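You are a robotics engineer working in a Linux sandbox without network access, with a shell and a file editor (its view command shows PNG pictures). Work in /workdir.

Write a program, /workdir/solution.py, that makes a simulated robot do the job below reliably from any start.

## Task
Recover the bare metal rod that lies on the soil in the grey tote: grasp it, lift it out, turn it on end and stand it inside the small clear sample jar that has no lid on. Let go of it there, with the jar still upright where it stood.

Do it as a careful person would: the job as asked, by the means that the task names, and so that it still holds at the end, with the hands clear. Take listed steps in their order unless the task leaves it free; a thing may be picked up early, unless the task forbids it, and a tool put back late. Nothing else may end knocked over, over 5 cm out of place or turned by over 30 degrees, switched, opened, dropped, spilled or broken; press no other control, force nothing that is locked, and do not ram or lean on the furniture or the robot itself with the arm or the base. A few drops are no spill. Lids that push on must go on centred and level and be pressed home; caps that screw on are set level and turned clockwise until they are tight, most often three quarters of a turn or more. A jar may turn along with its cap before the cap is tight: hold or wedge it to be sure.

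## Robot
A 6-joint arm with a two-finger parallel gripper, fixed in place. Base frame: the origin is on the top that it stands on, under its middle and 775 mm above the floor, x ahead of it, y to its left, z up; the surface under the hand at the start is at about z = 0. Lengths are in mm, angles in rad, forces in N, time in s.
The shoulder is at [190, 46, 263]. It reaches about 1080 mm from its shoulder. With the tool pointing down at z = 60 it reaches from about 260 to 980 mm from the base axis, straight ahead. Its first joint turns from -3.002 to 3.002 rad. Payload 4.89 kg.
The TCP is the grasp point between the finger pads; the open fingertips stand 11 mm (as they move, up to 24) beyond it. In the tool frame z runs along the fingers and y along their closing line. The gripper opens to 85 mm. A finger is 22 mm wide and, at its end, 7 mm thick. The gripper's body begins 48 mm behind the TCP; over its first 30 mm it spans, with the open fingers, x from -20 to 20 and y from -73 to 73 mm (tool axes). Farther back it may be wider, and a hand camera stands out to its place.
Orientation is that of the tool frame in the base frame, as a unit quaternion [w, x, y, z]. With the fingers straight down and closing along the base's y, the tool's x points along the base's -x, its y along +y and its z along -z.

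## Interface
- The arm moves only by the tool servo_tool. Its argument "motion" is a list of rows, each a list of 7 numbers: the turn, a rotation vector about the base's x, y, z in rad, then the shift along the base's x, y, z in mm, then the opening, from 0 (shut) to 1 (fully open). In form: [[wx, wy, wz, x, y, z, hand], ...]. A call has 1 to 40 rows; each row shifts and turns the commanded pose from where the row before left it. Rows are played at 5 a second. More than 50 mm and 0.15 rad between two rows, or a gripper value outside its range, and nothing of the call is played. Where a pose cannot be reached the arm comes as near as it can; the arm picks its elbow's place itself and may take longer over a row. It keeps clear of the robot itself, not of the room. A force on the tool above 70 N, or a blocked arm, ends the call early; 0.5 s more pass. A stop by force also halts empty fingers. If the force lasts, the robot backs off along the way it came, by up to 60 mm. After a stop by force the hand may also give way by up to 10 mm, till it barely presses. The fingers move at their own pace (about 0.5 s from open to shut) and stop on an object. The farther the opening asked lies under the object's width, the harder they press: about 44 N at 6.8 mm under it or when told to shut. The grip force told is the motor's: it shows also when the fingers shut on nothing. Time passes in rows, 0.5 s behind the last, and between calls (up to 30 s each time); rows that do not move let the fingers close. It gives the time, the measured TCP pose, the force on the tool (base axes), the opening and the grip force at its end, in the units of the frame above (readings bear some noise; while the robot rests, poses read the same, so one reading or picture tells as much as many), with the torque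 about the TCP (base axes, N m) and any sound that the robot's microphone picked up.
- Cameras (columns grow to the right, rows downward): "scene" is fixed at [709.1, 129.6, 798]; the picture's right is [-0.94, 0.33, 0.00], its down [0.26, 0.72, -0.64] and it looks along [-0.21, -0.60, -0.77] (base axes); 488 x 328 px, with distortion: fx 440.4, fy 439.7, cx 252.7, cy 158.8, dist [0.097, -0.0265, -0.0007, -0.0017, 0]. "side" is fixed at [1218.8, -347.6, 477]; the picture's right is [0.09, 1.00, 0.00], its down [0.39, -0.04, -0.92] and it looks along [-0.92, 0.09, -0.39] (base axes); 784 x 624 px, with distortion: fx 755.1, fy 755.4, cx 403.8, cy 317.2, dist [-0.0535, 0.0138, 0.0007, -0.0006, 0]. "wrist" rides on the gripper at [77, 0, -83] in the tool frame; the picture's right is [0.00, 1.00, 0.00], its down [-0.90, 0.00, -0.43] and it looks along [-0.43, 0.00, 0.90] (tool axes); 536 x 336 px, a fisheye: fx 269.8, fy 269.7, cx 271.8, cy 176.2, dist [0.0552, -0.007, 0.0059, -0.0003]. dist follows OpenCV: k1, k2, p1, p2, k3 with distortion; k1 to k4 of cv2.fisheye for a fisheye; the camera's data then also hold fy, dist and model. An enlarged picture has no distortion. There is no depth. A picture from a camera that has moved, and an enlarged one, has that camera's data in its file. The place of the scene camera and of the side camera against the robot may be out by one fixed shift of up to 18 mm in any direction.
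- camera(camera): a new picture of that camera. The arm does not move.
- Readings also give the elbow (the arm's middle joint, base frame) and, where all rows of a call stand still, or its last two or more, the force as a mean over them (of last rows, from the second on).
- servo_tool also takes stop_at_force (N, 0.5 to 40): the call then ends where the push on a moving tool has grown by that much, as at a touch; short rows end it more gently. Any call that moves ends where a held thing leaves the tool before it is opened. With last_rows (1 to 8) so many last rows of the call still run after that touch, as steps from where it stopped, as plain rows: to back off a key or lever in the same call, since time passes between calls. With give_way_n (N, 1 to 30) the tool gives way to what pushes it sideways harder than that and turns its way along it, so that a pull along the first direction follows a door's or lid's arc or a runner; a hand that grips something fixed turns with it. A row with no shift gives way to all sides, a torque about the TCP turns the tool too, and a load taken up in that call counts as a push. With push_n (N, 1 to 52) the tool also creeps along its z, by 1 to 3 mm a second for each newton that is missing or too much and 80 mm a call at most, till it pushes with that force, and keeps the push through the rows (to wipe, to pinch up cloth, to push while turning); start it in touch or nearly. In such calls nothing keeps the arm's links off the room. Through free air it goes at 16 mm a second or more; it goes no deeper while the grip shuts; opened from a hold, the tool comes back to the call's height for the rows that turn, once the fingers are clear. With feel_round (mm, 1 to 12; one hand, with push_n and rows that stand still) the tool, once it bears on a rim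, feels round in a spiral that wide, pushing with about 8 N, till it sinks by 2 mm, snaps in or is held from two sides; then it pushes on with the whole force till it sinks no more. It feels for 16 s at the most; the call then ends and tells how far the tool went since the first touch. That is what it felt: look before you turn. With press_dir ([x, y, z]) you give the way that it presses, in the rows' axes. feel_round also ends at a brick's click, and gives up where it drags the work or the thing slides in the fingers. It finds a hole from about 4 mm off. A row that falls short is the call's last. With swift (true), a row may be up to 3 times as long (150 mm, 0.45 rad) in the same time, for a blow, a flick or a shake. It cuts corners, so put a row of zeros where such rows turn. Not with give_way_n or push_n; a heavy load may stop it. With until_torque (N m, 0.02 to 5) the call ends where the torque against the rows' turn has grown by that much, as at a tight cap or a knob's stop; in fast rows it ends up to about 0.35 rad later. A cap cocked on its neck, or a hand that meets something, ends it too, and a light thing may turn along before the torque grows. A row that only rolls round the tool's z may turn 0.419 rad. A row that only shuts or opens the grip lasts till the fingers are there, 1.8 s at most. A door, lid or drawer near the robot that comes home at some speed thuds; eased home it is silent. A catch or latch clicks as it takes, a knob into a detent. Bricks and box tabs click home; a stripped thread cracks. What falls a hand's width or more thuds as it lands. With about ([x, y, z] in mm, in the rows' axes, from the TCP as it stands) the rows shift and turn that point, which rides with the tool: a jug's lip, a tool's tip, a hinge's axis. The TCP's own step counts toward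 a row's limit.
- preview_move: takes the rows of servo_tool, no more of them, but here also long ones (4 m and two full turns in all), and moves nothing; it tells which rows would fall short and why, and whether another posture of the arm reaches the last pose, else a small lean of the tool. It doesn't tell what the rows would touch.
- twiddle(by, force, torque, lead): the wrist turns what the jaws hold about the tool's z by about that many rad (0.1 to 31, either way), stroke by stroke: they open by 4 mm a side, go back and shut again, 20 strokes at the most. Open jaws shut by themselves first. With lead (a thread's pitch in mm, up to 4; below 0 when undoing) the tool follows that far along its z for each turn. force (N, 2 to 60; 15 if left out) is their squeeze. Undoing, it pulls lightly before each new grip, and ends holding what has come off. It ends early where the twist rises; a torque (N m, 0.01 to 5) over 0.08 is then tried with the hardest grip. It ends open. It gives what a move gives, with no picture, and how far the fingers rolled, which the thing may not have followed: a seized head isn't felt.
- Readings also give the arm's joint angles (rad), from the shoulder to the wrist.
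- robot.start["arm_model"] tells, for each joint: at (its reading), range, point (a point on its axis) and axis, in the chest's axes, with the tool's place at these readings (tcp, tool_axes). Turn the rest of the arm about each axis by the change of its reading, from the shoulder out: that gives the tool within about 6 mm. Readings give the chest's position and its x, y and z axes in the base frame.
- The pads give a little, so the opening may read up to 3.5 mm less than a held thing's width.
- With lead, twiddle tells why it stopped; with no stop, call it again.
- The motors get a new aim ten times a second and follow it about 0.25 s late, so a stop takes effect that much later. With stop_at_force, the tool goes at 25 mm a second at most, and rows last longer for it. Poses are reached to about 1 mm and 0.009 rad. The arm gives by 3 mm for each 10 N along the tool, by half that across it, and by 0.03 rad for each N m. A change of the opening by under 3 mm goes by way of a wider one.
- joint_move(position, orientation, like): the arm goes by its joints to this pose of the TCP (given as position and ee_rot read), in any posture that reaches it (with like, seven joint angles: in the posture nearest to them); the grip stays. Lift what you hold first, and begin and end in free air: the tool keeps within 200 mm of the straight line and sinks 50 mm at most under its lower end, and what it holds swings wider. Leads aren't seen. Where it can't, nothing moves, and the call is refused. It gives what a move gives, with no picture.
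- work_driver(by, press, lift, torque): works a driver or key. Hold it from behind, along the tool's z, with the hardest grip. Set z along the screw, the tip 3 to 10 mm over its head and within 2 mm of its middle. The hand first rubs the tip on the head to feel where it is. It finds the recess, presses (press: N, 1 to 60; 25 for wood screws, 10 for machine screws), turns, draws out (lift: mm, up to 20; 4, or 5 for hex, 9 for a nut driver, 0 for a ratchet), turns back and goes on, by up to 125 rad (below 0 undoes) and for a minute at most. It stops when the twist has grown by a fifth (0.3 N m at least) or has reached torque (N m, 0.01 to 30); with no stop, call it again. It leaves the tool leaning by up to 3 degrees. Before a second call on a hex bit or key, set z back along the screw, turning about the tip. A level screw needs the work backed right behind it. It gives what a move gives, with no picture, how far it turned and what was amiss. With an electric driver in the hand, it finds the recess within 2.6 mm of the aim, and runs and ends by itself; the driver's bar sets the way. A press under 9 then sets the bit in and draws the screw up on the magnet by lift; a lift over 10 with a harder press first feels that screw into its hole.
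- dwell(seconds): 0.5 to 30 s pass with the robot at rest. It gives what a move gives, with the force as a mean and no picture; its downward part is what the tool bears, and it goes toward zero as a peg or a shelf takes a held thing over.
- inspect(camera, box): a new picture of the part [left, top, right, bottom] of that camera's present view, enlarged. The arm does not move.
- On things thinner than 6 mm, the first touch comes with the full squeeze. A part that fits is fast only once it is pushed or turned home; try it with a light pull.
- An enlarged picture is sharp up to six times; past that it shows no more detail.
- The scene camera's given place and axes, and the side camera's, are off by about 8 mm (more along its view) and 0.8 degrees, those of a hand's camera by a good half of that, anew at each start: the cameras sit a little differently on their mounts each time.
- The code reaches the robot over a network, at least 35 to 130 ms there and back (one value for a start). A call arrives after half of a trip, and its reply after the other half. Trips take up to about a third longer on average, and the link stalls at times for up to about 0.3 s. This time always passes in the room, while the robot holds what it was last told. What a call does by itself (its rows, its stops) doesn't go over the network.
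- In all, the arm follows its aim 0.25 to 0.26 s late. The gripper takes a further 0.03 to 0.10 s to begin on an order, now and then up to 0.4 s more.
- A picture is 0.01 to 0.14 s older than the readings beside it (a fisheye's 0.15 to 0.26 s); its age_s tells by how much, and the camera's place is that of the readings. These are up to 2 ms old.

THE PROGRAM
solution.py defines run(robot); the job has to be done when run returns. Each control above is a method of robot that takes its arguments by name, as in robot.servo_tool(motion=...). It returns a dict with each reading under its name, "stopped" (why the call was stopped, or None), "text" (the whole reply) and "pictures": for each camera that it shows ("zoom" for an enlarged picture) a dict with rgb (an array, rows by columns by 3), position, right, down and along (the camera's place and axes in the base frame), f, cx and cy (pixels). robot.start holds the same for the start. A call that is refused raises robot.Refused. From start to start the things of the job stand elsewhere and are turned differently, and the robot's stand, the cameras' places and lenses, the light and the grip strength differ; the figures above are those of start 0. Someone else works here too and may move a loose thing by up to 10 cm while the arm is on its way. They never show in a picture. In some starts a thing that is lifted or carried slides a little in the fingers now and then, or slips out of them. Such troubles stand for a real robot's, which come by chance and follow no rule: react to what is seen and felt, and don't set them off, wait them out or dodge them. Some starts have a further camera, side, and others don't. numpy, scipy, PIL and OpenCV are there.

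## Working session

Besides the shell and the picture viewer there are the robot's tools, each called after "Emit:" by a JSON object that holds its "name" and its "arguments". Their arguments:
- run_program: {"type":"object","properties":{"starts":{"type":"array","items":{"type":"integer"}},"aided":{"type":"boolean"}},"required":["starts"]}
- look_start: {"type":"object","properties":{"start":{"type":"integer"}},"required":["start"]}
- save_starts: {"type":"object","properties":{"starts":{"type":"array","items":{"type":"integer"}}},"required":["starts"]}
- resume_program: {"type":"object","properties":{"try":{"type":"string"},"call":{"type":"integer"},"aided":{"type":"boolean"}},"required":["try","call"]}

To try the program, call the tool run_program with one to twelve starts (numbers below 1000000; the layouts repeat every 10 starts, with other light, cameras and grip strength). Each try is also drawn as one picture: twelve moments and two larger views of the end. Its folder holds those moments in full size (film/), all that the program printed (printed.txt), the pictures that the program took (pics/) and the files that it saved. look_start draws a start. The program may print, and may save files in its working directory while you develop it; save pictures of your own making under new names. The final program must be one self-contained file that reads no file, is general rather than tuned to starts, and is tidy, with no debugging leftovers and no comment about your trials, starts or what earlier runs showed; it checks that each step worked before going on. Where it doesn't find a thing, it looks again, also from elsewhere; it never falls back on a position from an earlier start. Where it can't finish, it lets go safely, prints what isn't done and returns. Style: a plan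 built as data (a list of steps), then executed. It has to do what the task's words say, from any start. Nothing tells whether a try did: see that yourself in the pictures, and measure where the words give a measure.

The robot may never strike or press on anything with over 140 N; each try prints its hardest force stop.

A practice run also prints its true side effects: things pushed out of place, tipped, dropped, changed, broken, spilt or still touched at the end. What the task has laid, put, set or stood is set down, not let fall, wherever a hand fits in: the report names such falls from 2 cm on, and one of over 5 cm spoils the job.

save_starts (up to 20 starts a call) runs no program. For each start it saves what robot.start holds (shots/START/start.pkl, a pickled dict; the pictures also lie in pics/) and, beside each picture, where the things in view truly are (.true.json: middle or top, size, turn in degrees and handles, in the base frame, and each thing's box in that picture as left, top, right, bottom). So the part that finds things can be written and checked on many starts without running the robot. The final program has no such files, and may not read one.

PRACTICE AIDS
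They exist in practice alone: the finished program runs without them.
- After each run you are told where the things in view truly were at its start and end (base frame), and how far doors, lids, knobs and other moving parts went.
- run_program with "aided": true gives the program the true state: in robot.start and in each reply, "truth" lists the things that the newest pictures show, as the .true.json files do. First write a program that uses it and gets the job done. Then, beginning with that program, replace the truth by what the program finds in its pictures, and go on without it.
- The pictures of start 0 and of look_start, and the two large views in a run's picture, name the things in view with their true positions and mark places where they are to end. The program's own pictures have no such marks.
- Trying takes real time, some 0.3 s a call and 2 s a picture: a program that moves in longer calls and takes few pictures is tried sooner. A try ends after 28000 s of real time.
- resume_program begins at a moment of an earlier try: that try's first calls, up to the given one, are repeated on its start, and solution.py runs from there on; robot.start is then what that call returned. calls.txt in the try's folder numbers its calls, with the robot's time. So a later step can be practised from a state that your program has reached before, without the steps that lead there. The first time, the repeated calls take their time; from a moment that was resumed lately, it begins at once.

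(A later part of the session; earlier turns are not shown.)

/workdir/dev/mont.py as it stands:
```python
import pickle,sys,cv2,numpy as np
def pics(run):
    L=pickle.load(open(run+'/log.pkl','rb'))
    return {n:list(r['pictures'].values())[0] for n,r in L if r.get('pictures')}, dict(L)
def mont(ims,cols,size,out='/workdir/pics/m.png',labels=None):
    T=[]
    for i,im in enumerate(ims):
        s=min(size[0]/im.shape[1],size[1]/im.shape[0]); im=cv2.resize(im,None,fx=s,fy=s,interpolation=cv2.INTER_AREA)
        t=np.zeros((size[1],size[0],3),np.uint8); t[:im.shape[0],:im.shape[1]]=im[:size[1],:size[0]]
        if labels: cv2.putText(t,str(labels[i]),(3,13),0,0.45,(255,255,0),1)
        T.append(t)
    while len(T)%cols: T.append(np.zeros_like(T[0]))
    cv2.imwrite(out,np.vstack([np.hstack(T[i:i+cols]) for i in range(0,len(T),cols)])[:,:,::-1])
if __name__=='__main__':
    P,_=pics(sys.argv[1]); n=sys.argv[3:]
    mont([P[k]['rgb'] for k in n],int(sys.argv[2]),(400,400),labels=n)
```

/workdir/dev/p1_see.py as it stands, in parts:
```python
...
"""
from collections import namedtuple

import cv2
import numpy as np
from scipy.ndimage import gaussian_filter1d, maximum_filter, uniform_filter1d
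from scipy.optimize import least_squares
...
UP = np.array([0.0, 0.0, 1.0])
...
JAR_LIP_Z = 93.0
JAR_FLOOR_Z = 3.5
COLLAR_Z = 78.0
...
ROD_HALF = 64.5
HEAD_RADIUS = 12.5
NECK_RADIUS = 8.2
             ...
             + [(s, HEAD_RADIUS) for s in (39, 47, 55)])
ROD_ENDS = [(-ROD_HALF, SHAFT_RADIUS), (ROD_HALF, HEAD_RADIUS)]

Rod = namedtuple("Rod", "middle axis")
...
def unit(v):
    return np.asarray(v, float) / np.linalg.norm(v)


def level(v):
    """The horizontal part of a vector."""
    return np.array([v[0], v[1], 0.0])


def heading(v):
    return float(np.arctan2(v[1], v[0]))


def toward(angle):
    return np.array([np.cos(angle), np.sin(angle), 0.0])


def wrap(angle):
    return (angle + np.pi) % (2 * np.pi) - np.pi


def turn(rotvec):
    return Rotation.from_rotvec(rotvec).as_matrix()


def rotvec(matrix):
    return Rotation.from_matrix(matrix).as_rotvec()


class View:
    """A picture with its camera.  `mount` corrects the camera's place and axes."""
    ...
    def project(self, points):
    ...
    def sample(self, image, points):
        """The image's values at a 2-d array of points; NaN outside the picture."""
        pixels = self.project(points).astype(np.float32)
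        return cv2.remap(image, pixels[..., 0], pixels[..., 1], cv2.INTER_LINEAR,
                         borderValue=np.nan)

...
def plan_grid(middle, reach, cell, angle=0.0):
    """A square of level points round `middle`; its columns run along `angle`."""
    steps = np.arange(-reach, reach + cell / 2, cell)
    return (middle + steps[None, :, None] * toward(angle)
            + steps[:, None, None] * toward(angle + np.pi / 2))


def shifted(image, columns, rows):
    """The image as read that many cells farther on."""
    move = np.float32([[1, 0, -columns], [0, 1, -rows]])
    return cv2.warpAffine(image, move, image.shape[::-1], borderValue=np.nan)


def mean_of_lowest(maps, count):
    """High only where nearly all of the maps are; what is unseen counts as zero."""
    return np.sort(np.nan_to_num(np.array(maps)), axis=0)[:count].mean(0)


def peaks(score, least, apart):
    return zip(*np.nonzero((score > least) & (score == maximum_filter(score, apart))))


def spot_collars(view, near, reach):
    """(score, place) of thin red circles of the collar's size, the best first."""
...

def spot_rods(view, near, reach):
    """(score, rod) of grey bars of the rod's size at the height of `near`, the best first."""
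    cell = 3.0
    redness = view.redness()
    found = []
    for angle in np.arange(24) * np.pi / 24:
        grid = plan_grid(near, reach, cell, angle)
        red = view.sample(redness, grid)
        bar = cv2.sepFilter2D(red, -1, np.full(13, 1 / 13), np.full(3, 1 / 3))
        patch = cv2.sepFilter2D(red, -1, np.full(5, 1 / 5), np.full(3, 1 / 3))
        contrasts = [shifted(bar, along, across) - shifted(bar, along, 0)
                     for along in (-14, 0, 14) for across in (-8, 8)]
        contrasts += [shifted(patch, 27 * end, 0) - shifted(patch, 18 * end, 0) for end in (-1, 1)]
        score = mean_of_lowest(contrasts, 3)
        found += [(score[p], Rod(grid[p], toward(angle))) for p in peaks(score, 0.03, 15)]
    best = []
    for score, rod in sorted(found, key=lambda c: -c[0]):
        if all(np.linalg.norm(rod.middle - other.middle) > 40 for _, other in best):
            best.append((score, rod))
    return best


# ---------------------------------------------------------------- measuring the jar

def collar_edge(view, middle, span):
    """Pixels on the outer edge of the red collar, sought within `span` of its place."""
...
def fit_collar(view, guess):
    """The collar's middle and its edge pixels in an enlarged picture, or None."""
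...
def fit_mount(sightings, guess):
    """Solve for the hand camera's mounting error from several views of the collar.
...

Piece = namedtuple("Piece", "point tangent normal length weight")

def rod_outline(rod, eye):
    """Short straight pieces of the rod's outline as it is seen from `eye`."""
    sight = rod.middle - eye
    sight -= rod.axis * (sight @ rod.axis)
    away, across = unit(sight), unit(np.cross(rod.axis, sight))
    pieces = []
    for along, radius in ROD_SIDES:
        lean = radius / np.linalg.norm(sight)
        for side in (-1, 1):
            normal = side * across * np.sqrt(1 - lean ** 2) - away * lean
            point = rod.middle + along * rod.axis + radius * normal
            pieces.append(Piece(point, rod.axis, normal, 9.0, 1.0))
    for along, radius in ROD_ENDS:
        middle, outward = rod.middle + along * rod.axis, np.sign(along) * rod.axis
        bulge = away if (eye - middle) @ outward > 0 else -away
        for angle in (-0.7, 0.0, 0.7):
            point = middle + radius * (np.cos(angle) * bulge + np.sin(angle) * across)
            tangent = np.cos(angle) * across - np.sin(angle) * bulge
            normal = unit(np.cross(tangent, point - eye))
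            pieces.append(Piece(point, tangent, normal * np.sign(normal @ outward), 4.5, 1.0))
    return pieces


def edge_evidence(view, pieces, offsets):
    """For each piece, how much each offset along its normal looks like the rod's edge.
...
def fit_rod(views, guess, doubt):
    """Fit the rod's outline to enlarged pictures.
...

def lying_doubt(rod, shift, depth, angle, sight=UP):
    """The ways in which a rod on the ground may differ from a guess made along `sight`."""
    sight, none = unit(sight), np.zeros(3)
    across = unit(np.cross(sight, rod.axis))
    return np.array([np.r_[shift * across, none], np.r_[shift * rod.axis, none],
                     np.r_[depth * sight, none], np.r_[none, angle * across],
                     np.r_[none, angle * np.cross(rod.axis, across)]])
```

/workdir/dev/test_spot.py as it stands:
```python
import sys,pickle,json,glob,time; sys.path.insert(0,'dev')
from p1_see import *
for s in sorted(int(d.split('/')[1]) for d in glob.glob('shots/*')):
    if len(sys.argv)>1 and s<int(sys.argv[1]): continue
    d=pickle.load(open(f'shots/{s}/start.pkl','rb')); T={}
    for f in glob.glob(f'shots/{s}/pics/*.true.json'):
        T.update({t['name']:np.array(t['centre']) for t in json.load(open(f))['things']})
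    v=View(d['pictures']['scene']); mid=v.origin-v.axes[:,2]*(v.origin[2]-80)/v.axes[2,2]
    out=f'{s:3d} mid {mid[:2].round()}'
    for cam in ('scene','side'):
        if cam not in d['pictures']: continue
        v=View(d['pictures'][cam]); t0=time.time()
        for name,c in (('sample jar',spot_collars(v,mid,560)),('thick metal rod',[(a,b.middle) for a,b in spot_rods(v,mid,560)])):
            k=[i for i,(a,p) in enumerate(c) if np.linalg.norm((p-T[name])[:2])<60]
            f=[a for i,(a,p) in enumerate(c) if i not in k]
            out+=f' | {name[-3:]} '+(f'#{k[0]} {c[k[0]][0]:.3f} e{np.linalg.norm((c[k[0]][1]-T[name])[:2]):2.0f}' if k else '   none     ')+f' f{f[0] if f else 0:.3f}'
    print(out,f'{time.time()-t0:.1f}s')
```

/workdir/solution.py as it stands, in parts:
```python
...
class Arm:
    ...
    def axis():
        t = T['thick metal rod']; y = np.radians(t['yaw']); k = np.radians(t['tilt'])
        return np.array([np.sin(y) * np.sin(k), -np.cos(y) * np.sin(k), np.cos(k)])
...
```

```bash
cd /workdir; cat > dev/test_fit.py <<'E'
import sys,pickle,json,glob,time; sys.path.insert(0,'dev')
from p1_see import *
from mont import pics, mont
np.set_printoptions(precision=1,suppress=True,linewidth=200)
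def tr(r,n): return [t for t in r['truth'] if t['name']==n][0]
def draw(v,rod):
    im=np.clip((np.log(v.picture['rgb']+6.)-np.log(6))/np.log(261/6)*255,0,255).astype(np.uint8)
    for p in rod_outline(rod,v.origin):
        a,b=v.project(np.array([p.point-p.tangent*p.length*.35,p.point+p.tangent*p.length*.35]))
        cv2.line(im,tuple((a*16).astype(int).tolist()),tuple((b*16).astype(int).tolist()),(0,0,255),1,cv2.LINE_AA,4)
    return im
def calibrate(P,L):
    jar=np.array(tr(L['jar0'],'sample jar')['centre']); S=[]
    for n in ['jar0','jar1','jar2','jar3']:
        c=spot_collars(View(P[n]),jar,150)[0]
        m,px=fit_collar(View(P[n+'z']),c[1]); S.append((P[n+'z'],px))
    mount,m,worst=fit_mount(S,m)
    return mount,m-jar,worst
if __name__=='__main__':
  ims=[];M={}
  for run in sorted(glob.glob('runs/004_*')):
    P,L=pics(run); mount,e,worst=calibrate(P,L); M[run]=mount
    c=np.array(tr(L['rod0'],'thick metal rod')['centre'])
    print(run[-6:],'jar',e,round(worst,2))
    v=View(P['rod0'],mount); cand=spot_rods(v,c+[20,10,0],200); g=cand[0][1]
    z=View(P['rod0z'],mount); t0=time.time()
    fits=[fit_rod([z],Rod(g.middle,s*g.axis),lying_doubt(g,4,20,0.1,g.middle-z.origin)) for s in (1,-1)]
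    rod,q=max(fits,key=lambda f:f[1].sum())
    pr=lambda rod,q: f'{rod.middle-c} hd {np.degrees(heading(rod.axis)):.1f} sl {np.degrees(np.arcsin(rod.axis[2])):.1f} q {np.round(q*100)}'
    print('   cands',[round(float(a),2) for a,b in cand[:3]],pr(rod,q),'flip q',min(f[1][0] for f in fits).round(2),round(time.time()-t0,1))
    for ns in (['rod0z','rod1z'],['rod0z','rod1z','rod2z']):
        vs=[View(P[n],mount) for n in ns]
        rod,q=fit_rod(vs,rod,lying_doubt(rod,2,5,0.05)); print('     ',pr(rod,q))
    if run[-1] in '19': ims+=[draw(v,rod) for v in vs]
  pickle.dump(M,open('dev/mounts.pkl','wb'))
  mont(ims,3,(500,500))
E
python3 dev/test_fit.py
```

```text
start0 jar [ 0.2 -0.3 30.9] 0.09
   cands [0.15, 0.03] [-1.8 -0.1  5.8] hd -66.3 sl -4.9 q [106.] flip q 0.72 0.4
      [-0.7 -0.1  2.4] hd -67.3 sl -0.7 q [ 93. 103.]
      [-0.2  0.3  0.6] hd -68.5 sl 2.2 q [ 92. 103.  95.]
start1 jar [ 0.6 -0.7 31. ] 0.08
   cands [0.15, 0.04, 0.04] [-1.3 -0.7  4.2] hd -66.8 sl -2.9 q [108.] flip q 0.72 0.3
      [-0.7 -0.6  2.1] hd -67.6 sl 0.2 q [101. 102.]
      [-0.4 -0.5  1.1] hd -68.4 sl 2.3 q [ 98. 101.  92.]
start3 jar [ 0.2 -0.3 31.3] 0.06
   cands [0.15, 0.04, 0.04] [-0.9 -1.2  5. ] hd -66.9 sl -3.8 q [126.] flip q 0.8 0.3
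      [-0.3 -1.   3.2] hd -67.5 sl -1.0 q [117. 116.]
      [ 0.3 -0.8  1.3] hd -68.6 sl 2.1 q [114. 113. 110.]
start4 jar [ 0.4 -0.8 30.4] 0.09
   cands [0.12, 0.04, 0.04] [-1.8 -1.9  6.5] hd -65.7 sl -6.5 q [110.] flip q 0.74 0.3
      [-0.4 -2.   2.9] hd -66.0 sl -4.0 q [ 99. 106.]
      [-0.1 -1.   1.2] hd -68.3 sl 1.8 q [ 95. 101.  91.]
start6 jar [ 0.7 -0.9 31.3] 0.09
   cands [0.14, 0.07, 0.05] [-1.5 -1.5  6.2] hd -66.0 sl -5.7 q [115.] flip q 0.75 0.3
      [ 0.1 -1.4  1.4] hd -66.8 sl -1.6 q [104. 119.]
      [-0.3 -0.7  1.6] hd -68.2 sl 1.9 q [104. 110. 101.]
start7 jar [-0.3 -0.2 30.7] 0.09
   cands [0.15, 0.04] [-1.4  0.1  5.7] hd -66.2 sl -5.0 q [113.] flip q 0.74 0.3
      [-0.3  0.5  1.3] hd -67.6 sl 0.8 q [102. 111.]
      [-0.2  0.5  1. ] hd -68.1 sl 2.0 q [ 98. 111.  98.]
start8 jar [-0.5  0.3 30.8] 0.09
   cands [0.14, 0.04, 0.03] [-1.7  0.4  5.6] hd -66.3 sl -5.2 q [114.] flip q 0.74 0.3
      [-0.4  0.8  0.4] hd -68.0 sl 0.8 q [102. 108.]
      [-0.4  0.7  0.4] hd -68.1 sl 1.0 q [101. 107.  91.]
start9 jar [ 0.5  0.5 30.7] 0.12
   cands [0.17, 0.04, 0.03] [-0.5  0.4  4.5] hd -67.0 sl -4.1 q [117.] flip q 0.75 0.3
      [0.  0.5 2.3] hd -67.8 sl -0.3 q [105. 108.]
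      [0.3 0.6 1.5] hd -68.4 sl 1.4 q [103. 106.  96.]
```

View /workdir/pics/m.png

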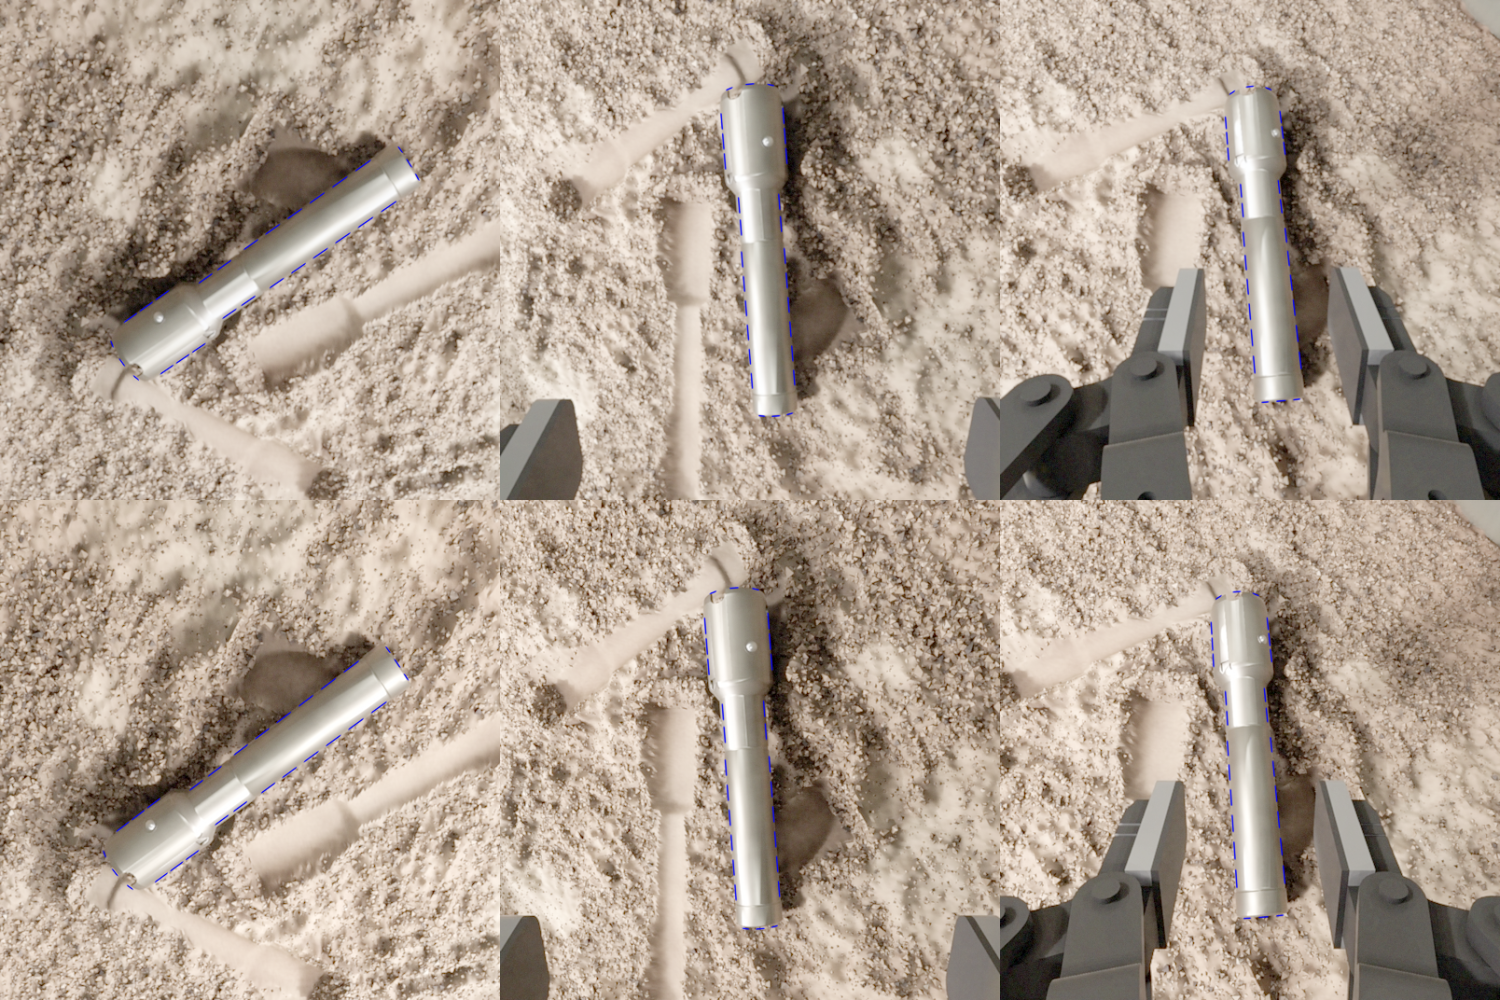

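```bash
cd /workdir; cat > dev/t.py <<'E'
from test_fit import *
import p1_see
np.set_printoptions(precision=2,suppress=True,linewidth=200)
M=pickle.load(open('dev/mounts.pkl','rb'))
off=np.arange(-3,3.01,0.05); E={}
for run in M:
    P,L=pics(run); c=np.array(tr(L['rod0'],'thick metal rod')['centre'])
    rod=Rod(c,unit(toward(np.radians(-68.5))+UP*0.035))
    vs=[View(P[n],M[run]) for n in ['rod0z','rod1z','rod2z']]
    rod,q=fit_rod(vs,rod,lying_doubt(rod,1,0.3,0.005))
    for i,v in enumerate(vs):
        E.setdefault(i,[]).append(off[np.argmax(gaussian_filter1d(edge_evidence(v,rod_outline(rod,v.origin),off),2,axis=1),1)])
for i in E:
    m=np.median(E[i],0); print(i,'radius+',(m[0:22:2]+m[1:22:2])/2,'\n  shift',(m[0:22:2]-m[1:22:2])/2,'\n  ends',m[22:])
# in hand
from base import quat_to_mat
E={}
for run in M:
    P,L=pics(run)
    for n in ['lift2','up','hover0','hover']:
        v=View(P[n+'z'],M[run]); t=tr(L[n],'thick metal rod'); c=np.array(t['centre'])
        ax=unit(v.axes@np.array([0,-np.sin(np.radians(70.5)),np.cos(np.radians(70.5))]))
        rod=Rod(c,ax); d=lying_doubt(rod,1.5,0.3,0.03,c-v.origin)
        d[3]*=0.5
        rod,q=fit_rod([v],rod,d)
        E.setdefault(n,[]).append(off[np.argmax(gaussian_filter1d(edge_evidence(v,rod_outline(rod,v.origin),off),2,axis=1),1)])
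for i in E:
    m=np.median(E[i],0); print(i,'radius+',(m[0:22:2]+m[1:22:2])/2,'\n  ends',m[22:])
E
python3 dev/t.py
```

```text
0 radius+ [0.31 0.41 0.34 0.44 0.36 0.07 0.81 0.87 0.26 0.22 0.04] 
  shift [ 0.06 -0.06  0.04 -0.04  0.04  0.   -0.11 -0.07 -0.11  0.05  0.09] 
  ends [ 0.27 -0.18  0.07 -0.08 -0.28 -0.65]
1 radius+ [0.35 0.37 0.42 0.37 0.6  0.04 0.81 0.8  0.3  0.35 0.32] 
  shift [-0.05 -0.07 -0.12 -0.12 -0.3  -0.21 -0.29 -0.32 -0.3  -0.27 -0.42] 
  ends [-0.48 -0.23 -0.08 -0.05  0.02 -2.75]
2 radius+ [0.39 0.32 0.37 0.31 0.39 1.16 0.84 0.84 0.29 0.21 0.36] 
  shift [-0.09  0.02 -0.02  0.01 -0.01  0.84  0.06  0.11  0.16  0.36  0.06] 
  ends [-0.2  -0.08 -0.23  0.1  -1.68 -0.23]
lift2 radius+ [-0.49  0.47 -1.2   0.15  0.25  0.17  0.72  0.71  0.11  0.11  0.09] 
  ends [-3.   -3.   -3.   -0.03 -1.83  0.2 ]
up radius+ [ 0.19  0.09  0.75  0.46 -0.   -0.03  0.75  0.94  0.04 -1.1   0.12] 
  ends [-3.   -3.   -3.   -0.2  -2.53  0.07]
hover0 radius+ [ 0.65  1.15  0.01  0.02 -0.01 -0.05  0.62  0.4  -0.   -0.01  0.02] 
  ends [ 0.2  -0.5  -0.08 -0.15 -1.23 -0.18]
hover radius+ [ 1.37  0.64  0.14  0.04  0.05  0.01  0.67  0.64  0.01 -0.04  0.07] 
  ends [ 0.12 -0.63 -0.1  -0.13 -2.03 -0.13]
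```

```bash
cd /workdir; python3 - <<'E'
s=open('dev/p1_see.py').read()
a=s.index("HEAD_RADIUS = 12.5"); b=s.index("ROD_ENDS")
s=s[:a]+'''HEAD_RADIUS = 12.6
SHAFT_RADIUS = 8.95
ROD_SIDES = ([(s, SHAFT_RADIUS) for s in range(-51, 22, 10)]
             + [(s, HEAD_RADIUS) for s in (39, 47, 55)])
'''+s[b:]
a=s.index("def spot_rods"); b=s.index("# ---------------------------------------------------------------- measuring the jar")
s=s[:a]+'''def spot_rods(view, near, reach):
    """(score, rod) of level grey bars of the rod's size on red-brown ground, the best first."""
    cell = 3.0
    redness = view.redness()
    redness = np.minimum(redness, np.percentile(redness, 85))
    found = []
    for height, angle in product((15, 50, 85), np.arange(24) * np.pi / 24):
        grid = plan_grid(level(near) + height * UP, reach, cell, angle)
        red = view.sample(redness, grid)
        bar = cv2.sepFilter2D(red, -1, np.full(13, 1 / 13), np.full(3, 1 / 3))
        patch = cv2.sepFilter2D(red, -1, np.full(5, 1 / 5), np.full(3, 1 / 3))
        contrasts = [shifted(bar, along, across) - shifted(bar, along, 0)
                     for along in (-14, 0, 14) for across in (-7, 7)]
        contrasts += [shifted(patch, 25 * end, 0) - shifted(patch, 18 * end, 0) for end in (-1, 1)]
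        score = mean_of_lowest(contrasts, 4)
        found += [(score[p], Rod(grid[p], toward(angle))) for p in peaks(score, 0.04, 15)]
    best = []
    for score, rod in sorted(found, key=lambda c: -c[0]):
        sight = unit(rod.middle - view.origin)
        if all(np.linalg.norm(np.cross(other.middle - view.origin, sight)) > 40 for _, other in best):
            best.append((score, rod))
    return best


'''+s[b:]
s=s.replace("from collections import namedtuple\n","from collections import namedtuple\nfrom itertools import product\n")
s=s.replace("maximum_filter, uniform_filter1d","maximum_filter")
s=s.replace('"point tangent normal length weight"','"point tangent normal length"').replace(", 9.0, 1.0)",", 9.0)").replace(", 4.5, 1.0)",", 4.5)")
a=s.index("def lying_doubt")
s=s[:a]+'''def free_doubt(rod, shift, angle, depth, sight=UP):
    """The ways in which a loose rod may differ from a guess made along `sight`."""
    sight, none = unit(sight), np.zeros(3)
    across = unit(np.cross(sight, rod.axis))
    return np.array([np.r_[shift * across, none], np.r_[shift * rod.axis, none],
                     np.r_[depth * sight, none], np.r_[none, angle * across],
                     np.r_[none, angle * np.cross(rod.axis, across)]])


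def held_doubt(rod, pads, closing):
    """The ways in which a rod may have slid or swung between the pads."""
    none = np.zeros(3)
    aside = np.cross(closing, rod.axis)
    swings = [np.r_[np.cross(w, rod.middle - pads), w] for w in (0.06 * closing, 0.025 * aside)]
    return np.array([np.r_[5 * rod.axis, none], np.r_[2 * aside, none], np.r_[closing, none], *swings])
'''
open('dev/p1_see.py','w').write(s)
E
cat > dev/p2_act.py <<'E'


# ---------------------------------------------------------------- the cameras

class Eyes:
    """Takes pictures and finds the jar and the rod in them."""

    CLEAR = 0.62    # a rod's outline counts as seen from this clarity on

    def __init__(self, robot):
        self.robot = robot
        self.mount = np.zeros(6)
        self.fixed = [name for name in robot.start["pictures"] if name != "wrist"]
        scene = View(robot.start["pictures"]["scene"])
        sight = scene.axes[:, 2]
        self.work_area = scene.origin - sight * scene.origin[2] / sight[2]

    def view(self, camera, picture):
        return View(picture, self.mount) if camera == "wrist" else View(picture)

    def wide(self, camera):
        return self.view(camera, self.robot.camera(camera=camera)["pictures"][camera])

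    def enlarged(self, camera, wide, points, margin):
        """An enlarged picture that holds the points, with `margin` mm round them."""
        offsets = margin * np.vstack([wide.axes.T[:2], -wide.axes.T[:2]])
        pixels = wide.project(np.reshape(points, (-1, 1, 3)) + offsets).reshape(-1, 2)
        size = np.array([wide.width, wide.height])
        low, high = np.clip(pixels.min(0), 0, size), np.clip(pixels.max(0), 0, size)
        half = np.clip((high - low).max(), 50, size.min()) / 2
        middle = np.clip((low + high) / 2, half, size - half)
        box = [int(v) for v in np.r_[middle - half, middle + half]]
        return self.view(camera, self.robot.inspect(camera=camera, box=box)["pictures"]["zoom"])

    def enlarged_rod(self, camera, wide, rod, margin):
        ends = rod.middle + np.outer([-ROD_HALF, ROD_HALF], rod.axis)
        return self.enlarged(camera, wide, ends, margin)

    def collar(self, near, reach, wide=None):
        """The collar's middle and a sighting of it by the hand camera, or None."""
        wide = wide or self.wide("wrist")
        for _, place in spot_collars(wide, near, reach)[:3]:
            close = self.enlarged("wrist", wide, place, 42)
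            fit = fit_collar(close, place)
            if fit:
                return fit[0], (close.picture, fit[1])
        return None

    def lying_rod(self, camera, near, reach):
        """The lying rod and the enlarged picture that shows it, or None."""
        wide = self.wide(camera)
        for _, bar in spot_rods(wide, near, reach)[:4]:
            close = self.enlarged_rod(camera, wide, bar, 30)
            doubt = free_doubt(bar, 4, 0.1, 25, bar.middle - close.origin)
            fits = [fit_rod([close], Rod(bar.middle, way * bar.axis), doubt) for way in (1, -1)]
            rod, clarity = max(fits, key=lambda fit: fit[1][0])
            if clarity[0] > 1.25 * self.CLEAR:
                return rod, close
        return None

    def jar_hints(self):
        for camera in self.fixed:
            for _, place in spot_collars(self.wide(camera), self.work_area, 700)[:2]:
                yield place

    def rod_hints(self):
        for camera in self.fixed:
            found = self.lying_rod(camera, self.work_area, 600)
            if found:
                yield found[0].middle

    def sweep(self):
        """Places spread over the work area, to look at when no fixed camera helps."""
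        spread = [np.zeros(3)] + [280 * toward(a) for a in np.arange(6) * np.pi / 3]
        return [self.work_area + offset + COLLAR_Z * UP for offset in spread]


# ---------------------------------------------------------------- the arm

FULL_OPENING = 85.0
POINTING_DOWN = np.diag([1.0, -1.0, -1.0])


def tool_axes(yaw, lean, roll=0.0):
    """The tool with its camera side toward `yaw` and its fingers leaning that way."""
    return turn(yaw * UP) @ turn([0, -lean, 0]) @ POINTING_DOWN @ turn([0, 0, roll])


def yaw_and_swing(place, axes):
    """Splits an orientation into a yaw that the last joint can reach and a swing."""
    whole = Rotation.from_matrix(axes @ POINTING_DOWN)
    _, _, z, w = whole.as_quat()
    inward = heading(place) + np.pi
    yaw = inward + wrap(2 * np.arctan2(z, w) - inward)
    return np.r_[yaw, rotvec(turn(-yaw * UP) @ whole.as_matrix())]


class Setback(Exception):
    """A step did not work; the plan goes on from the step `resume`, or ends if that is None."""

    def __init__(self, reason, resume=None):
        super().__init__(reason)
        self.resume = resume


class Arm:
    """Moves the tool and keeps its last readings."""

    def __init__(self, robot):
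        self.robot = robot
        self.opening = FULL_OPENING
        self.read(robot.start)

    def read(self, reply):
        w, x, y, z = reply["ee_rot"]
        self.place = np.array(reply["position"], float)
        self.axes = Rotation.from_quat([x, y, z, w]).as_matrix()
        self.width = reply["width"]

    def row(self, spin=np.zeros(3), shift=np.zeros(3)):
        return [*map(float, spin), *map(float, shift), self.opening / FULL_OPENING]

    def rows(self, poses, stride):
        """Rows that lead through the poses (place, axes) on straight lines."""
        rows, place, axes = [], self.place, self.axes
        for next_place, next_axes in poses:
            first, last = yaw_and_swing(place, axes), yaw_and_swing(next_place, next_axes)
            shift = next_place - place
            count = int(max(np.linalg.norm(shift) / stride, np.linalg.norm(last - first) / 0.11)) + 1
            for between in np.linspace(first, last, count + 1)[1:]:
                now = turn(between[0] * UP) @ turn(between[1:]) @ POINTING_DOWN
                rows.append(self.row(rotvec(now @ axes.T), shift / count))
                axes = now
            place = next_place
        return rows

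    def play(self, rows, **options):
        """Plays the rows; tells whether they ran to their end."""
        for first in range(0, len(rows), 40):
            reply = self.robot.servo_tool(motion=rows[first:first + 40], **options)
            self.read(reply)
            if reply["stopped"]:
                return False
        return True

    def can_reach(self, *poses):
        rows = self.rows(poses, 200)
        while len(rows) > 40:
            rows = [self.row(rotvec(turn(b[:3]) @ turn(a[:3])), np.add(a[3:6], b[3:6]))
                    for a, b in zip(rows[::2], rows[1::2] + [self.row()])]
        return "fall short" not in self.robot.preview_move(motion=rows)["text"]

    def move(self, place, axes, stride=40):
        """A free move that comes to rest; tells whether it arrived."""
        done = self.play(self.rows([(place, axes)], stride) + [self.row()] * 2)
        return done and np.linalg.norm(self.place - place) < 8

    def feel(self, place, force):
        """A slow move that ends at a touch; tells whether it touched."""
        return not self.play(self.rows([(place, self.axes)], 5), stop_at_force=force)

    def rise_to(self, height):
        if self.place[2] < height - 5:
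            self.move(level(self.place) + height * UP, self.axes, 25)

    def set_fingers(self, *openings):
        """Takes the fingers through the openings, one after the other."""
        rows = []
        for self.opening in openings:
            rows.append(self.row())
        self.play(rows + [self.row()])


# ---------------------------------------------------------------- the job

SLANT = np.pi / 4                       # between the tool and the held rod
FINGER_CORNER = np.array([-11, 0, 23.3])  # lowest point of a slanted finger, in the tool frame
FREE_Z = 180.0                          # above this the empty hand clears all on the bench
CARRY_Z = 145.0                         # height of the rod's foot on its way to the jar

# Where to hold the rod: at which end (+1 is the head), how far from the middle, the
# radius there, and how far the fingers reach under the axis.
Hold = namedtuple("Hold", "end along radius depth")
HOLDS = [Hold(+1, 49.0, HEAD_RADIUS, 9.5), Hold(-1, 47.0, SHAFT_RADIUS, 6.5)]

# How to face a place: the tool's outward lean, its roll, and the place in the tool frame.
Stance = namedtuple("Stance", "lean roll target")
OVERVIEW = Stance(0.35, 0.0, (0, 0, 220))
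OVERVIEW_HOLDING = Stance(SLANT, 0.0, (20, 0, 290))
CALIBRATION = [Stance(0.35, -1.4, (0, 0, 115)), Stance(0.35, 1.4, (0, 0, 115)),
               Stance(SLANT, 0.0, (50, 0, 135))]


def pad_point(hold):
    """Where the rod's axis passes between the pads, in the tool frame."""
    return FINGER_CORNER + hold.depth * np.array([np.sin(SLANT), 0, -np.cos(SLANT)])


def grasp_pose(rod, hold):
    """The tool's pose for that hold; the camera is on top, on the side of the free end."""
    free = -hold.end * rod.axis
    axes = tool_axes(heading(free), SLANT + np.arcsin(free[2]))
    return rod.middle - hold.along * free - axes @ pad_point(hold), axes


class Job:
    """The steps of the plan and what they have learned so far."""

    def __init__(self, robot):
        self.arm, self.eyes = Arm(robot), Eyes(robot)
        self.jar = None         # the middle of the jar's collar
        self.sighting = None    # the picture in which the jar was last measured
        self.rod = None         # the rod as it lay
        self.rod_views = []
        self.tote = None        # a place in the tote
        self.hold = None
        self.failed_holds = []
        self.held = None        # the rod in the tool frame, while it is in the hand

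    # -- helpers

    def go(self, place, axes, stride=40):
        arrived = self.arm.move(place, axes, stride)
        self.check_grip()
        if not arrived:
            raise Setback("the arm was held up", "carry the rod to the jar" if self.held else "find the rod")

    def face(self, place, stance):
        """Points the hand camera at a place; tells whether the arm can do so."""
        if np.linalg.norm(place[:2]) < 400:
            return False
        for lean in (stance.lean, stance.lean + 0.25, stance.lean + 0.5):
            axes = tool_axes(heading(place) + np.pi, -lean, stance.roll)
            tcp = place - axes @ stance.target
            tcp[2] = max(tcp[2], FREE_Z)
            if self.arm.can_reach((tcp, axes)):
                self.arm.rise_to(FREE_Z)
                self.go(tcp, axes)
                return True
        return False

    def check_grip(self):
        if self.held and self.arm.width < SHAFT_RADIUS:
            self.rod, self.held = self.rod_in_hand(), None
            raise Setback("the rod slipped out of the fingers", "see where the rod fell")

    def rod_in_hand(self):
        return Rod(self.arm.place + self.arm.axes @ self.held.middle, self.arm.axes @ self.held.axis)

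    def foot(self):
        rod = self.rod_in_hand()
        return rod.middle - self.hold.end * ROD_HALF * rod.axis

    def measure_held(self, wide):
        """Updates how the rod sits in the fingers; tells whether it was seen clearly."""
        arm, guess = self.arm, self.rod_in_hand()
        close = self.eyes.enlarged_rod("wrist", wide, guess, 22)
        pads, closing = arm.place + arm.axes @ pad_point(self.hold), arm.axes[:, 1]
        for swing, slide in product((0, -0.2, 0.2, -0.4, -0.6), (0, 10)):
            spin = turn(swing * closing)
            axis = spin @ guess.axis
            trial = Rod(pads + spin @ (guess.middle - pads) - self.hold.end * slide * axis, axis)
            rod, clarity = fit_rod([close], trial, held_doubt(trial, pads, closing))
            if clarity[0] > self.eyes.CLEAR:
                self.held = Rod(arm.axes.T @ (rod.middle - arm.place), arm.axes.T @ rod.axis)
                return True
        return False

    def upright_pose(self, foot, yaw):
        """The tool's pose that stands the held rod on `foot`, the camera side toward `yaw`."""
        axes = tool_axes(yaw, SLANT - np.pi / 2)
        top = self.hold.end * self.held.axis
        axes = turn(np.cross(axes @ top, UP)) @ axes
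        return foot - axes @ (self.held.middle - ROD_HALF * top), axes

    def placing_yaw(self):
        """The hand comes to the jar from the robot's side, a little away from the tote."""
        side = np.sign(np.cross(self.jar, self.tote)[2])
        return heading(self.jar) + np.pi + 0.3 * side

    def search_jar(self, stance):
        known = [] if self.jar is None else [self.jar]
        for place in chain(known, self.eyes.jar_hints(), self.eyes.sweep()):
            found = self.face(place, stance) and self.eyes.collar(place, 260)
            if found:
                self.jar, self.sighting = found
                return
        raise Setback("no open jar was found")

    def add_rod_view(self):
        """Refines the lying rod with a picture from where the hand is now."""
        self.rod_views.append(self.eyes.enlarged_rod("wrist", self.eyes.wide("wrist"), self.rod, 25))
        rod, clarity = fit_rod(self.rod_views, self.rod, free_doubt(self.rod, 3, 0.08, 8))
        if clarity.min() < self.eyes.CLEAR:
            raise Setback("the rod is no longer where it was seen", "find the rod")
        self.rod = rod

    def rod_stands_in_jar(self):
        """Looks at the jar from the side; tells whether the rod stands in it."""
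        if not self.face(self.jar, Stance(SLANT, 0.0, (25, 0, 190))):
            return False
        wide = self.eyes.wide("wrist")
        found = self.eyes.collar(self.jar, 130, wide)
        if not found:
            return False
        self.jar = found[0]
        guess = Rod(level(self.jar) + (JAR_FLOOR_Z + ROD_HALF) * UP, self.hold.end * UP)
        close = self.eyes.enlarged_rod("wrist", wide, guess, 35)
        doubt = np.array([[5, 0, 0, 0, 0, 0], [0, 5, 0, 0, 0, 0], [0, 0, 1, 0, 0, 0],
                          [0, 0, 0, 0.1, 0, 0], [0, 0, 0, 0, 0.1, 0]])
        return fit_rod([close], guess, doubt)[1][0] > self.eyes.CLEAR

    # -- the steps

    def find_jar(self):
        self.search_jar(OVERVIEW)

    def calibrate(self):
        sightings = [self.sighting]
        for stance in CALIBRATION:
            found = self.face(self.jar, stance) and self.eyes.collar(self.jar, 70)
            if found:
                sightings.append(found[1])
        mount, jar, misfit = fit_mount(sightings, self.jar)
        if len(sightings) < 3 or misfit > 0.3:
            raise Setback("the views of the jar do not agree", "find the jar")
        self.eyes.mount, self.jar = mount, jar

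    def find_rod(self):
        known = [] if self.rod is None else [level(self.rod.middle) + COLLAR_Z * UP]
        for place in chain(known, self.eyes.rod_hints(), self.eyes.sweep()):
            found = self.face(place, OVERVIEW) and self.eyes.lying_rod("wrist", place, 260)
            if found:
                self.rod, self.rod_views = found[0], [found[1]]
                if self.tote is None:
                    self.tote = self.rod.middle
                return
        raise Setback("the rod was not found")

    def choose_hold(self):
        def demerit(hold):
            tcp, axes = grasp_pose(self.rod, hold)
            hand = level(tcp) - np.outer([0, 50, 100, 150], unit(level(axes[:, 2])))
            near_jar = np.linalg.norm(hand - level(self.jar), axis=1).min() < 90
            return near_jar, self.failed_holds.count(hold)

        for hold in sorted(HOLDS, key=demerit):
            tcp, axes = grasp_pose(self.rod, hold)
            twist = wrap(heading(axes[:, 0]) - heading(tcp) - np.pi)
            if abs(twist) < 2.6 and self.arm.can_reach((tcp + 150 * UP, axes), (tcp, axes)):
                self.hold = hold
                return
        raise Setback("the rod lies out of reach")

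    def measure_rod(self):
        yaw = heading(-self.hold.end * self.rod.axis)
        seen_from = self.rod_views[0].origin - self.rod.middle
        other_side = np.sign(np.cross(seen_from, UP) @ self.rod.axis)
        axes = turn(0.35 * other_side * self.rod.axis) @ tool_axes(yaw, 0.4)
        tcp = self.rod.middle - 140 * axes[:, 2]
        tcp[2] = max(tcp[2], FREE_Z)
        if self.arm.can_reach((tcp, axes)):
            self.go(tcp, axes)
            self.add_rod_view()
        tcp, axes = grasp_pose(self.rod, self.hold)
        self.arm.opening = 2 * self.hold.radius + 17
        self.go(level(tcp) + max(tcp[2] + 50, FREE_Z - 25) * UP, axes)
        self.add_rod_view()

    def grasp(self):
        arm, hold = self.arm, self.hold
        tcp, axes = grasp_pose(self.rod, hold)
        self.go(level(tcp) + arm.place[2] * UP, axes)
        if arm.feel(tcp, 4):
            if arm.place[2] - tcp[2] > hold.depth - 5:
                self.failed_holds.append(hold)
                raise Setback("the fingers met something beside the rod", "find the rod")
            arm.move(arm.place + 1.5 * UP, arm.axes)
        width = 2 * hold.radius
        arm.set_fingers(width + 11, width + 7, width + 3, 0, 0)
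        if not width - 4.5 < arm.width < width + 2:
            self.failed_holds.append(hold)
            arm.set_fingers(width + 17)
            raise Setback("the fingers did not close on the rod", "find the rod")
        middle = arm.axes.T @ (self.rod.middle - arm.place) * [1, 0, 1]
        self.held = Rod(middle, unit(arm.axes.T @ self.rod.axis * [1, 0, 1]))

    def lift(self):
        self.go(self.arm.place + 40 * UP, self.arm.axes, 12)
        if not self.measure_held(self.eyes.wide("wrist")):
            self.put_back()
            raise Setback("the rod does not sit well in the fingers", "find the rod")

    def turn_on_end(self):
        foot = level(self.arm.place) + CARRY_Z * UP
        tcp, axes = self.upright_pose(foot, yaw_and_swing(self.arm.place, self.arm.axes)[0])
        self.go(level(self.arm.place) + max(self.arm.place[2], 135) * UP, self.arm.axes, 25)
        self.go(level(self.arm.place) + tcp[2] * UP, axes)

    def carry(self):
        self.arm.rise_to(self.arm.place[2] + CARRY_Z - self.foot()[2])
        yaw = self.placing_yaw()
        self.go(*self.upright_pose(level(self.jar) + 90 * toward(yaw) + CARRY_Z * UP, yaw), 30)
        found = self.eyes.collar(self.jar, 170)
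        if found:
            self.jar = found[0]
        else:
            self.search_jar(OVERVIEW_HOLDING)
        yaw = self.placing_yaw()
        self.go(*self.upright_pose(level(self.jar) + 30 * toward(yaw) + (CARRY_Z - 15) * UP, yaw), 30)

    def aim(self):
        yaw = self.placing_yaw()
        for _ in range(5):
            wide = self.eyes.wide("wrist")
            found = self.eyes.collar(self.jar, 60, wide)
            if not found:
                raise Setback("the jar is no longer where it was seen", "carry the rod to the jar")
            self.jar = found[0]
            if not self.measure_held(wide):
                raise Setback("the held rod was not seen clearly", "carry the rod to the jar")
            foot = self.jar + (JAR_LIP_Z - COLLAR_Z + 12) * UP
            tilt = np.linalg.norm(level(self.rod_in_hand().axis))
            if np.linalg.norm(level(self.foot() - foot)) < 2.5 and tilt < 0.04:
                return
            self.go(*self.upright_pose(foot, yaw), 15)
        raise Setback("the rod could not be lined up with the jar", "carry the rod to the jar")

    def lower(self):
        arm = self.arm
        floor = self.jar[2] - COLLAR_Z + JAR_FLOOR_Z
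        touched = arm.feel(arm.place + level(self.jar - self.foot()) + (floor - 8 - self.foot()[2]) * UP, 3)
        self.check_grip()
        found = self.eyes.collar(self.jar, 40)
        centred = found and np.linalg.norm(level(found[0] - self.foot())) < 14
        if not (touched and centred and self.foot()[2] < floor + 18):
            raise Setback("the rod did not come down on the jar's floor", "carry the rod to the jar")

    def let_go(self):
        arm, width = self.arm, 2 * self.hold.radius
        self.held = None
        arm.set_fingers(width + 3, width + 8, width + 35)
        arm.move(arm.place - 80 * arm.axes[:, 2], arm.axes, 15)

    def check_result(self):
        if not self.rod_stands_in_jar():
            self.rod = Rod(self.jar, UP)
            raise Setback("the rod is not seen standing in the jar", "find the rod")

    def see_where_rod_fell(self):
        self.arm.set_fingers(FULL_OPENING)
        near_jar = np.linalg.norm(level(self.rod.middle - self.jar)) < 40
        if not (near_jar and self.rod_stands_in_jar()):
            raise Setback("the rod has to be picked up again", "find the rod")

    def put_back(self):
        """Lays the held rod down where it was taken up, and lets go."""
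        arm = self.arm
        tcp, axes = grasp_pose(self.rod, self.hold)
        if np.linalg.norm(level(arm.place - tcp)) > 10 or axes[:, 2] @ arm.axes[:, 2] < 0.95:
            arm.rise_to(CARRY_Z + 2 * ROD_HALF)
            arm.move(level(tcp) + arm.place[2] * UP, axes, 30)
            arm.move(level(tcp) + FREE_Z * UP, axes, 25)
        arm.feel(tcp - 3 * UP, 3)
        self.held = None
        arm.set_fingers(2 * self.hold.radius + 17)
        arm.rise_to(FREE_Z)


# ---------------------------------------------------------------- the plan

Step = namedtuple("Step", "name action then", defaults=[None])
PLAN = [
    Step("find the jar", Job.find_jar),
    Step("calibrate the hand camera", Job.calibrate),
    Step("find the rod", Job.find_rod),
    Step("choose a hold", Job.choose_hold),
    Step("measure the rod", Job.measure_rod),
    Step("grasp the rod", Job.grasp),
    Step("lift the rod", Job.lift),
    Step("turn the rod on end", Job.turn_on_end),
    Step("carry the rod to the jar", Job.carry),
    Step("line the rod up with the jar", Job.aim),
    Step("lower the rod into the jar", Job.lower),
    Step("let go", Job.let_go),
    Step("check that the rod stands in the jar", Job.check_result, then="done"),
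    Step("see where the rod fell", Job.see_where_rod_fell, then="done"),
]
MOST_SETBACKS = 14


def run(robot):
    job = Job(robot)
    names = [step.name for step in PLAN] + ["done"]
    index = setbacks = 0
    while index < len(PLAN):
        step = PLAN[index]
        try:
            step.action(job)
            index = names.index(step.then) if step.then else index + 1
        except (Setback, robot.Refused) as trouble:
            print(f"{step.name}: {trouble}")
            setbacks += 1
            resume = getattr(trouble, "resume", None)
            if resume is None or setbacks > MOST_SETBACKS:
                if job.held:
                    job.put_back()
                job.arm.rise_to(FREE_Z)
                print(f"Not done: the rod is not known to stand in the jar (stopped at '{step.name}').")
                return
            index = names.index(resume)
    print("Done: the rod stands in the jar.")
E
sed -i 's/from itertools import product/from itertools import chain, product/' dev/p1_see.py
cat > dev/p3_dbg.py <<'E'


# ======== development instrumentation
import pickle as _pk
_F = open('trace.txt', 'w'); _LOG = []; _S = {}
np.set_printoptions(precision=1, suppress=True, linewidth=200)
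def _t(*a): print(*a, file=_F, flush=True)
class _Spy:
    def __init__(s, r): s._r = r; s.start = r.start; s.Refused = r.Refused; s.n = 0
    def __getattr__(s, k):
        def f(**kw):
            r = getattr(s._r, k)(**kw); s.n += 1
            if r.get('pictures'): _LOG.append((s.n, _S.get('step'), k, kw, r, _S['job'].eyes.mount.copy()))
            if r.get('truth'):
                T = {t['name']: t for t in r['truth']}
                now = [(T[n]['centre'], T[n]['yaw'], T[n]['tilt']) for n in ('thick metal rod', 'sample jar') if n in T]
                if now != _S.get('truth') and k == 'camera': _t('      truth', now); _S['truth'] = now
            if k == 'servo_tool':
                _t(f"    {s.n} t{r['t']} rows {len(kw['motion'])} at {r['position']} w {r['width']} F {r['force']}", (r['stopped'] or '')[:110])
            if k == 'preview_move' and 'short' in r['text']: _t('    ', s.n, r['text'][:150])
            return r
        return f
def _wrap(f, show):
    def g(*a, **k):
        r = f(*a, **k); _t('      ', show(r)); return r
    return g
fit_rod = _wrap(fit_rod, lambda r: f'fit_rod {r[0].middle} ax {np.round(r[0].axis * 100, 1)} q {np.round(r[1] * 100)}')
fit_collar = _wrap(fit_collar, lambda r: f'collar {r and (r[0], len(r[1]))}')
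fit_mount = _wrap(fit_mount, lambda r: f'mount {r[0][:3]} {r[0][3:] * 1000} jar {r[1]} misfit {r[2]:.2f}')
spot_rods = _wrap(spot_rods, lambda r: 'spot_rods ' + str([(round(float(a), 2), b.middle.round().tolist()) for a, b in r[:4]]))
spot_collars = _wrap(spot_collars, lambda r: 'spot_collars ' + str([(round(float(a), 2), b.round().tolist()) for a, b in r[:3]]))
def _step(st):
    def g(job):
        _S['job'] = job; _S['step'] = st.name; _t('==', st.name)
        try: st.action(job)
        except Setback as e: _t('  SETBACK', e); raise
        if job.held: _t('      held', job.held.middle, job.held.axis * 100, 'foot', job.foot())
    return st._replace(action=g)
PLAN = [_step(s) for s in PLAN]
_run = run
def run(robot):
    try: _run(_Spy(robot))
    finally: _pk.dump(_LOG, open('log.pkl', 'wb'))
E
cat > dev/build.sh <<'E'
#!/bin/sh
cd /workdir
if [ "$1" = final ]; then cat dev/p1_see.py dev/p2_act.py > solution.py; else cat dev/p1_see.py dev/p2_act.py dev/p3_dbg.py $2 > solution.py; fi
python3 -c "import ast;ast.parse(open('solution.py').read())"
E
chmod +x dev/build.sh; dev/build.sh
python3 dev/test_spot.py | cut -c1-130
```

```text
  0 mid [ 511. -434.] | jar #0 0.107 e13 f0.000 | rod #0 0.166 e 6 f0.107 | jar #0 0.216 e23 f0.000 | rod #0 0.164 e17 f0.080 1.7s
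  1 mid [ 670. -267.] | jar #0 0.090 e12 f0.000 | rod #3 0.164 e11 f0.388 | jar #0 0.153 e10 f0.000 | rod #1 0.156 e 9 f0.181 1.9s
  2 mid [ 499. -133.] | jar #0 0.126 e 9 f0.000 | rod    none      f0.246 | jar #0 0.216 e23 f0.000 | rod #0 0.169 e13 f0.105 1.7s
  3 mid [ 511. -278.] | jar #0 0.079 e12 f0.000 | rod #0 0.166 e58 f0.115 | jar #0 0.212 e15 f0.000 | rod #0 0.206 e 6 f0.100 1.9s
  4 mid [ 421. -245.] | jar #0 0.064 e 7 f0.000 | rod #1 0.154 e 5 f0.176 | jar #0 0.174 e14 f0.000 | rod #0 0.126 e 3 f0.100 1.8s
  5 mid [ 448. -268.] | jar #0 0.097 e 7 f0.000 | rod #1 0.162 e 5 f0.172 | jar #0 0.200 e17 f0.000 | rod #2 0.107 e29 f0.203 1.8s
  6 mid [ 489. -114.] | jar #0 0.124 e18 f0.000 | rod #2 0.180 e16 f0.234 | jar #0 0.237 e17 f0.000 | rod #2 0.139 e26 f0.210 1.7s
  7 mid [ 479. -373.] | jar #0 0.097 e 9 f0.000 | rod #1 0.176 e 1 f0.183 | jar #0 0.217 e15 f0.000 | rod    none      f0.192 1.7s
  8 mid [ 361. -278.] | jar #0 0.126 e20 f0.000 | rod #0 0.159 e14 f0.097 | jar #0 0.238 e13 f0.000 | rod #11 0.040 e42 f0.218 1.9
  9 mid [ 536. -478.] | jar #0 0.080 e18 f0.000 | rod #1 0.203 e21 f0.207 | jar #0 0.150 e18 f0.000 | rod #1 0.106 e57 f0.155 1.9s
 10 mid [ 453. -293.] | jar #0 0.087 e15 f0.000 | rod #1 0.194 e 4 f0.194 | jar #0 0.234 e13 f0.000 | rod    none      f0.209 1.8s
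 11 mid [ 440. -277.] | jar #0 0.024 e 6 f0.000 | rod #1 0.174 e 9 f0.202 | jar #0 0.168 e 7 f0.000 | rod #0 0.138 e13 f0.041 1.9s
 12 mid [ 460. -312.] | jar #0 0.117 e30 f0.000 | rod #1 0.166 e17 f0.183 | jar #0 0.181 e 5 f0.000 | rod #3 0.084 e 9 f0.282 1.7s
 13 mid [ 467. -321.] | jar #0 0.107 e12 f0.000 | rod #0 0.161 e20 f0.158 | jar #0 0.205 e34 f0.000 | rod #0 0.153 e29 f0.049 1.9s
 14 mid [ 403. -333.] | jar #0 0.080 e37 f0.000 | rod #0 0.187 e20 f0.160 | jar #0 0.157 e 5 f0.000 | rod #1 0.127 e47 f0.180 1.9s
 15 mid [ 709. -212.] | jar #0 0.043 e 6 f0.000 | rod #3 0.150 e43 f0.253 | jar #0 0.183 e16 f0.000 | rod #0 0.148 e11 f0.106 1.9s
 16 mid [ 466. -448.] | jar #0 0.104 e18 f0.000 | rod #1 0.183 e29 f0.199 | jar #0 0.181 e26 f0.000 | rod #0 0.141 e22 f0.044 1.9s
 17 mid [ 417. -287.] | jar #0 0.127 e16 f0.000 | rod #1 0.142 e15 f0.160 | jar #0 0.256 e 5 f0.000 | rod #0 0.175 e 4 f0.117 1.8s
 18 mid [ 416. -200.] | jar #0 0.154 e21 f0.000 | rod #1 0.163 e20 f0.163 | jar #0 0.221 e 5 f0.000 | rod #0 0.120 e25 f0.104 1.6s
 19 mid [ 483. -407.] | jar #0 0.091 e24 f0.000 | rod #0 0.116 e24 f0.065 | jar #0 0.073 e23 f0.000 | rod #1 0.122 e21 f0.724 1.8s
```

Emit:
{"name": "run_program", "arguments": {"starts": [9], "aided": true}}

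```text
start 9: the program ran to its end; ended at 59 s after 60 calls; force stops 0; side effects: none; picture: runs/005_start9/film.png
truly, at the start (base frame, mm): thick metal rod middle [725.0, -205.0, 82.0], turned 17.0 degrees; sample jar middle [816.0, -685.0, 47.0], turned -64.0 degrees
truly, at the end (base frame, mm): thick metal rod middle [815.0, -684.0, 68.0], turned 8.0 degrees; sample jar middle [816.0, -685.0, 47.0], turned -64.0 degrees; soil tamper middle [927.0, -657.0, 68.0], turned -45.0 degrees; sleeved rod middle [1103.0, -594.0, 80.0], turned 5.0 degrees; sleeved rod middle [1103.0, -509.0, 80.0], turned 155.0 degrees; sleeved rod middle [1146.0, -551.0, 80.0], turned -155.0 degrees
Done: the rod stands in the jar.
```

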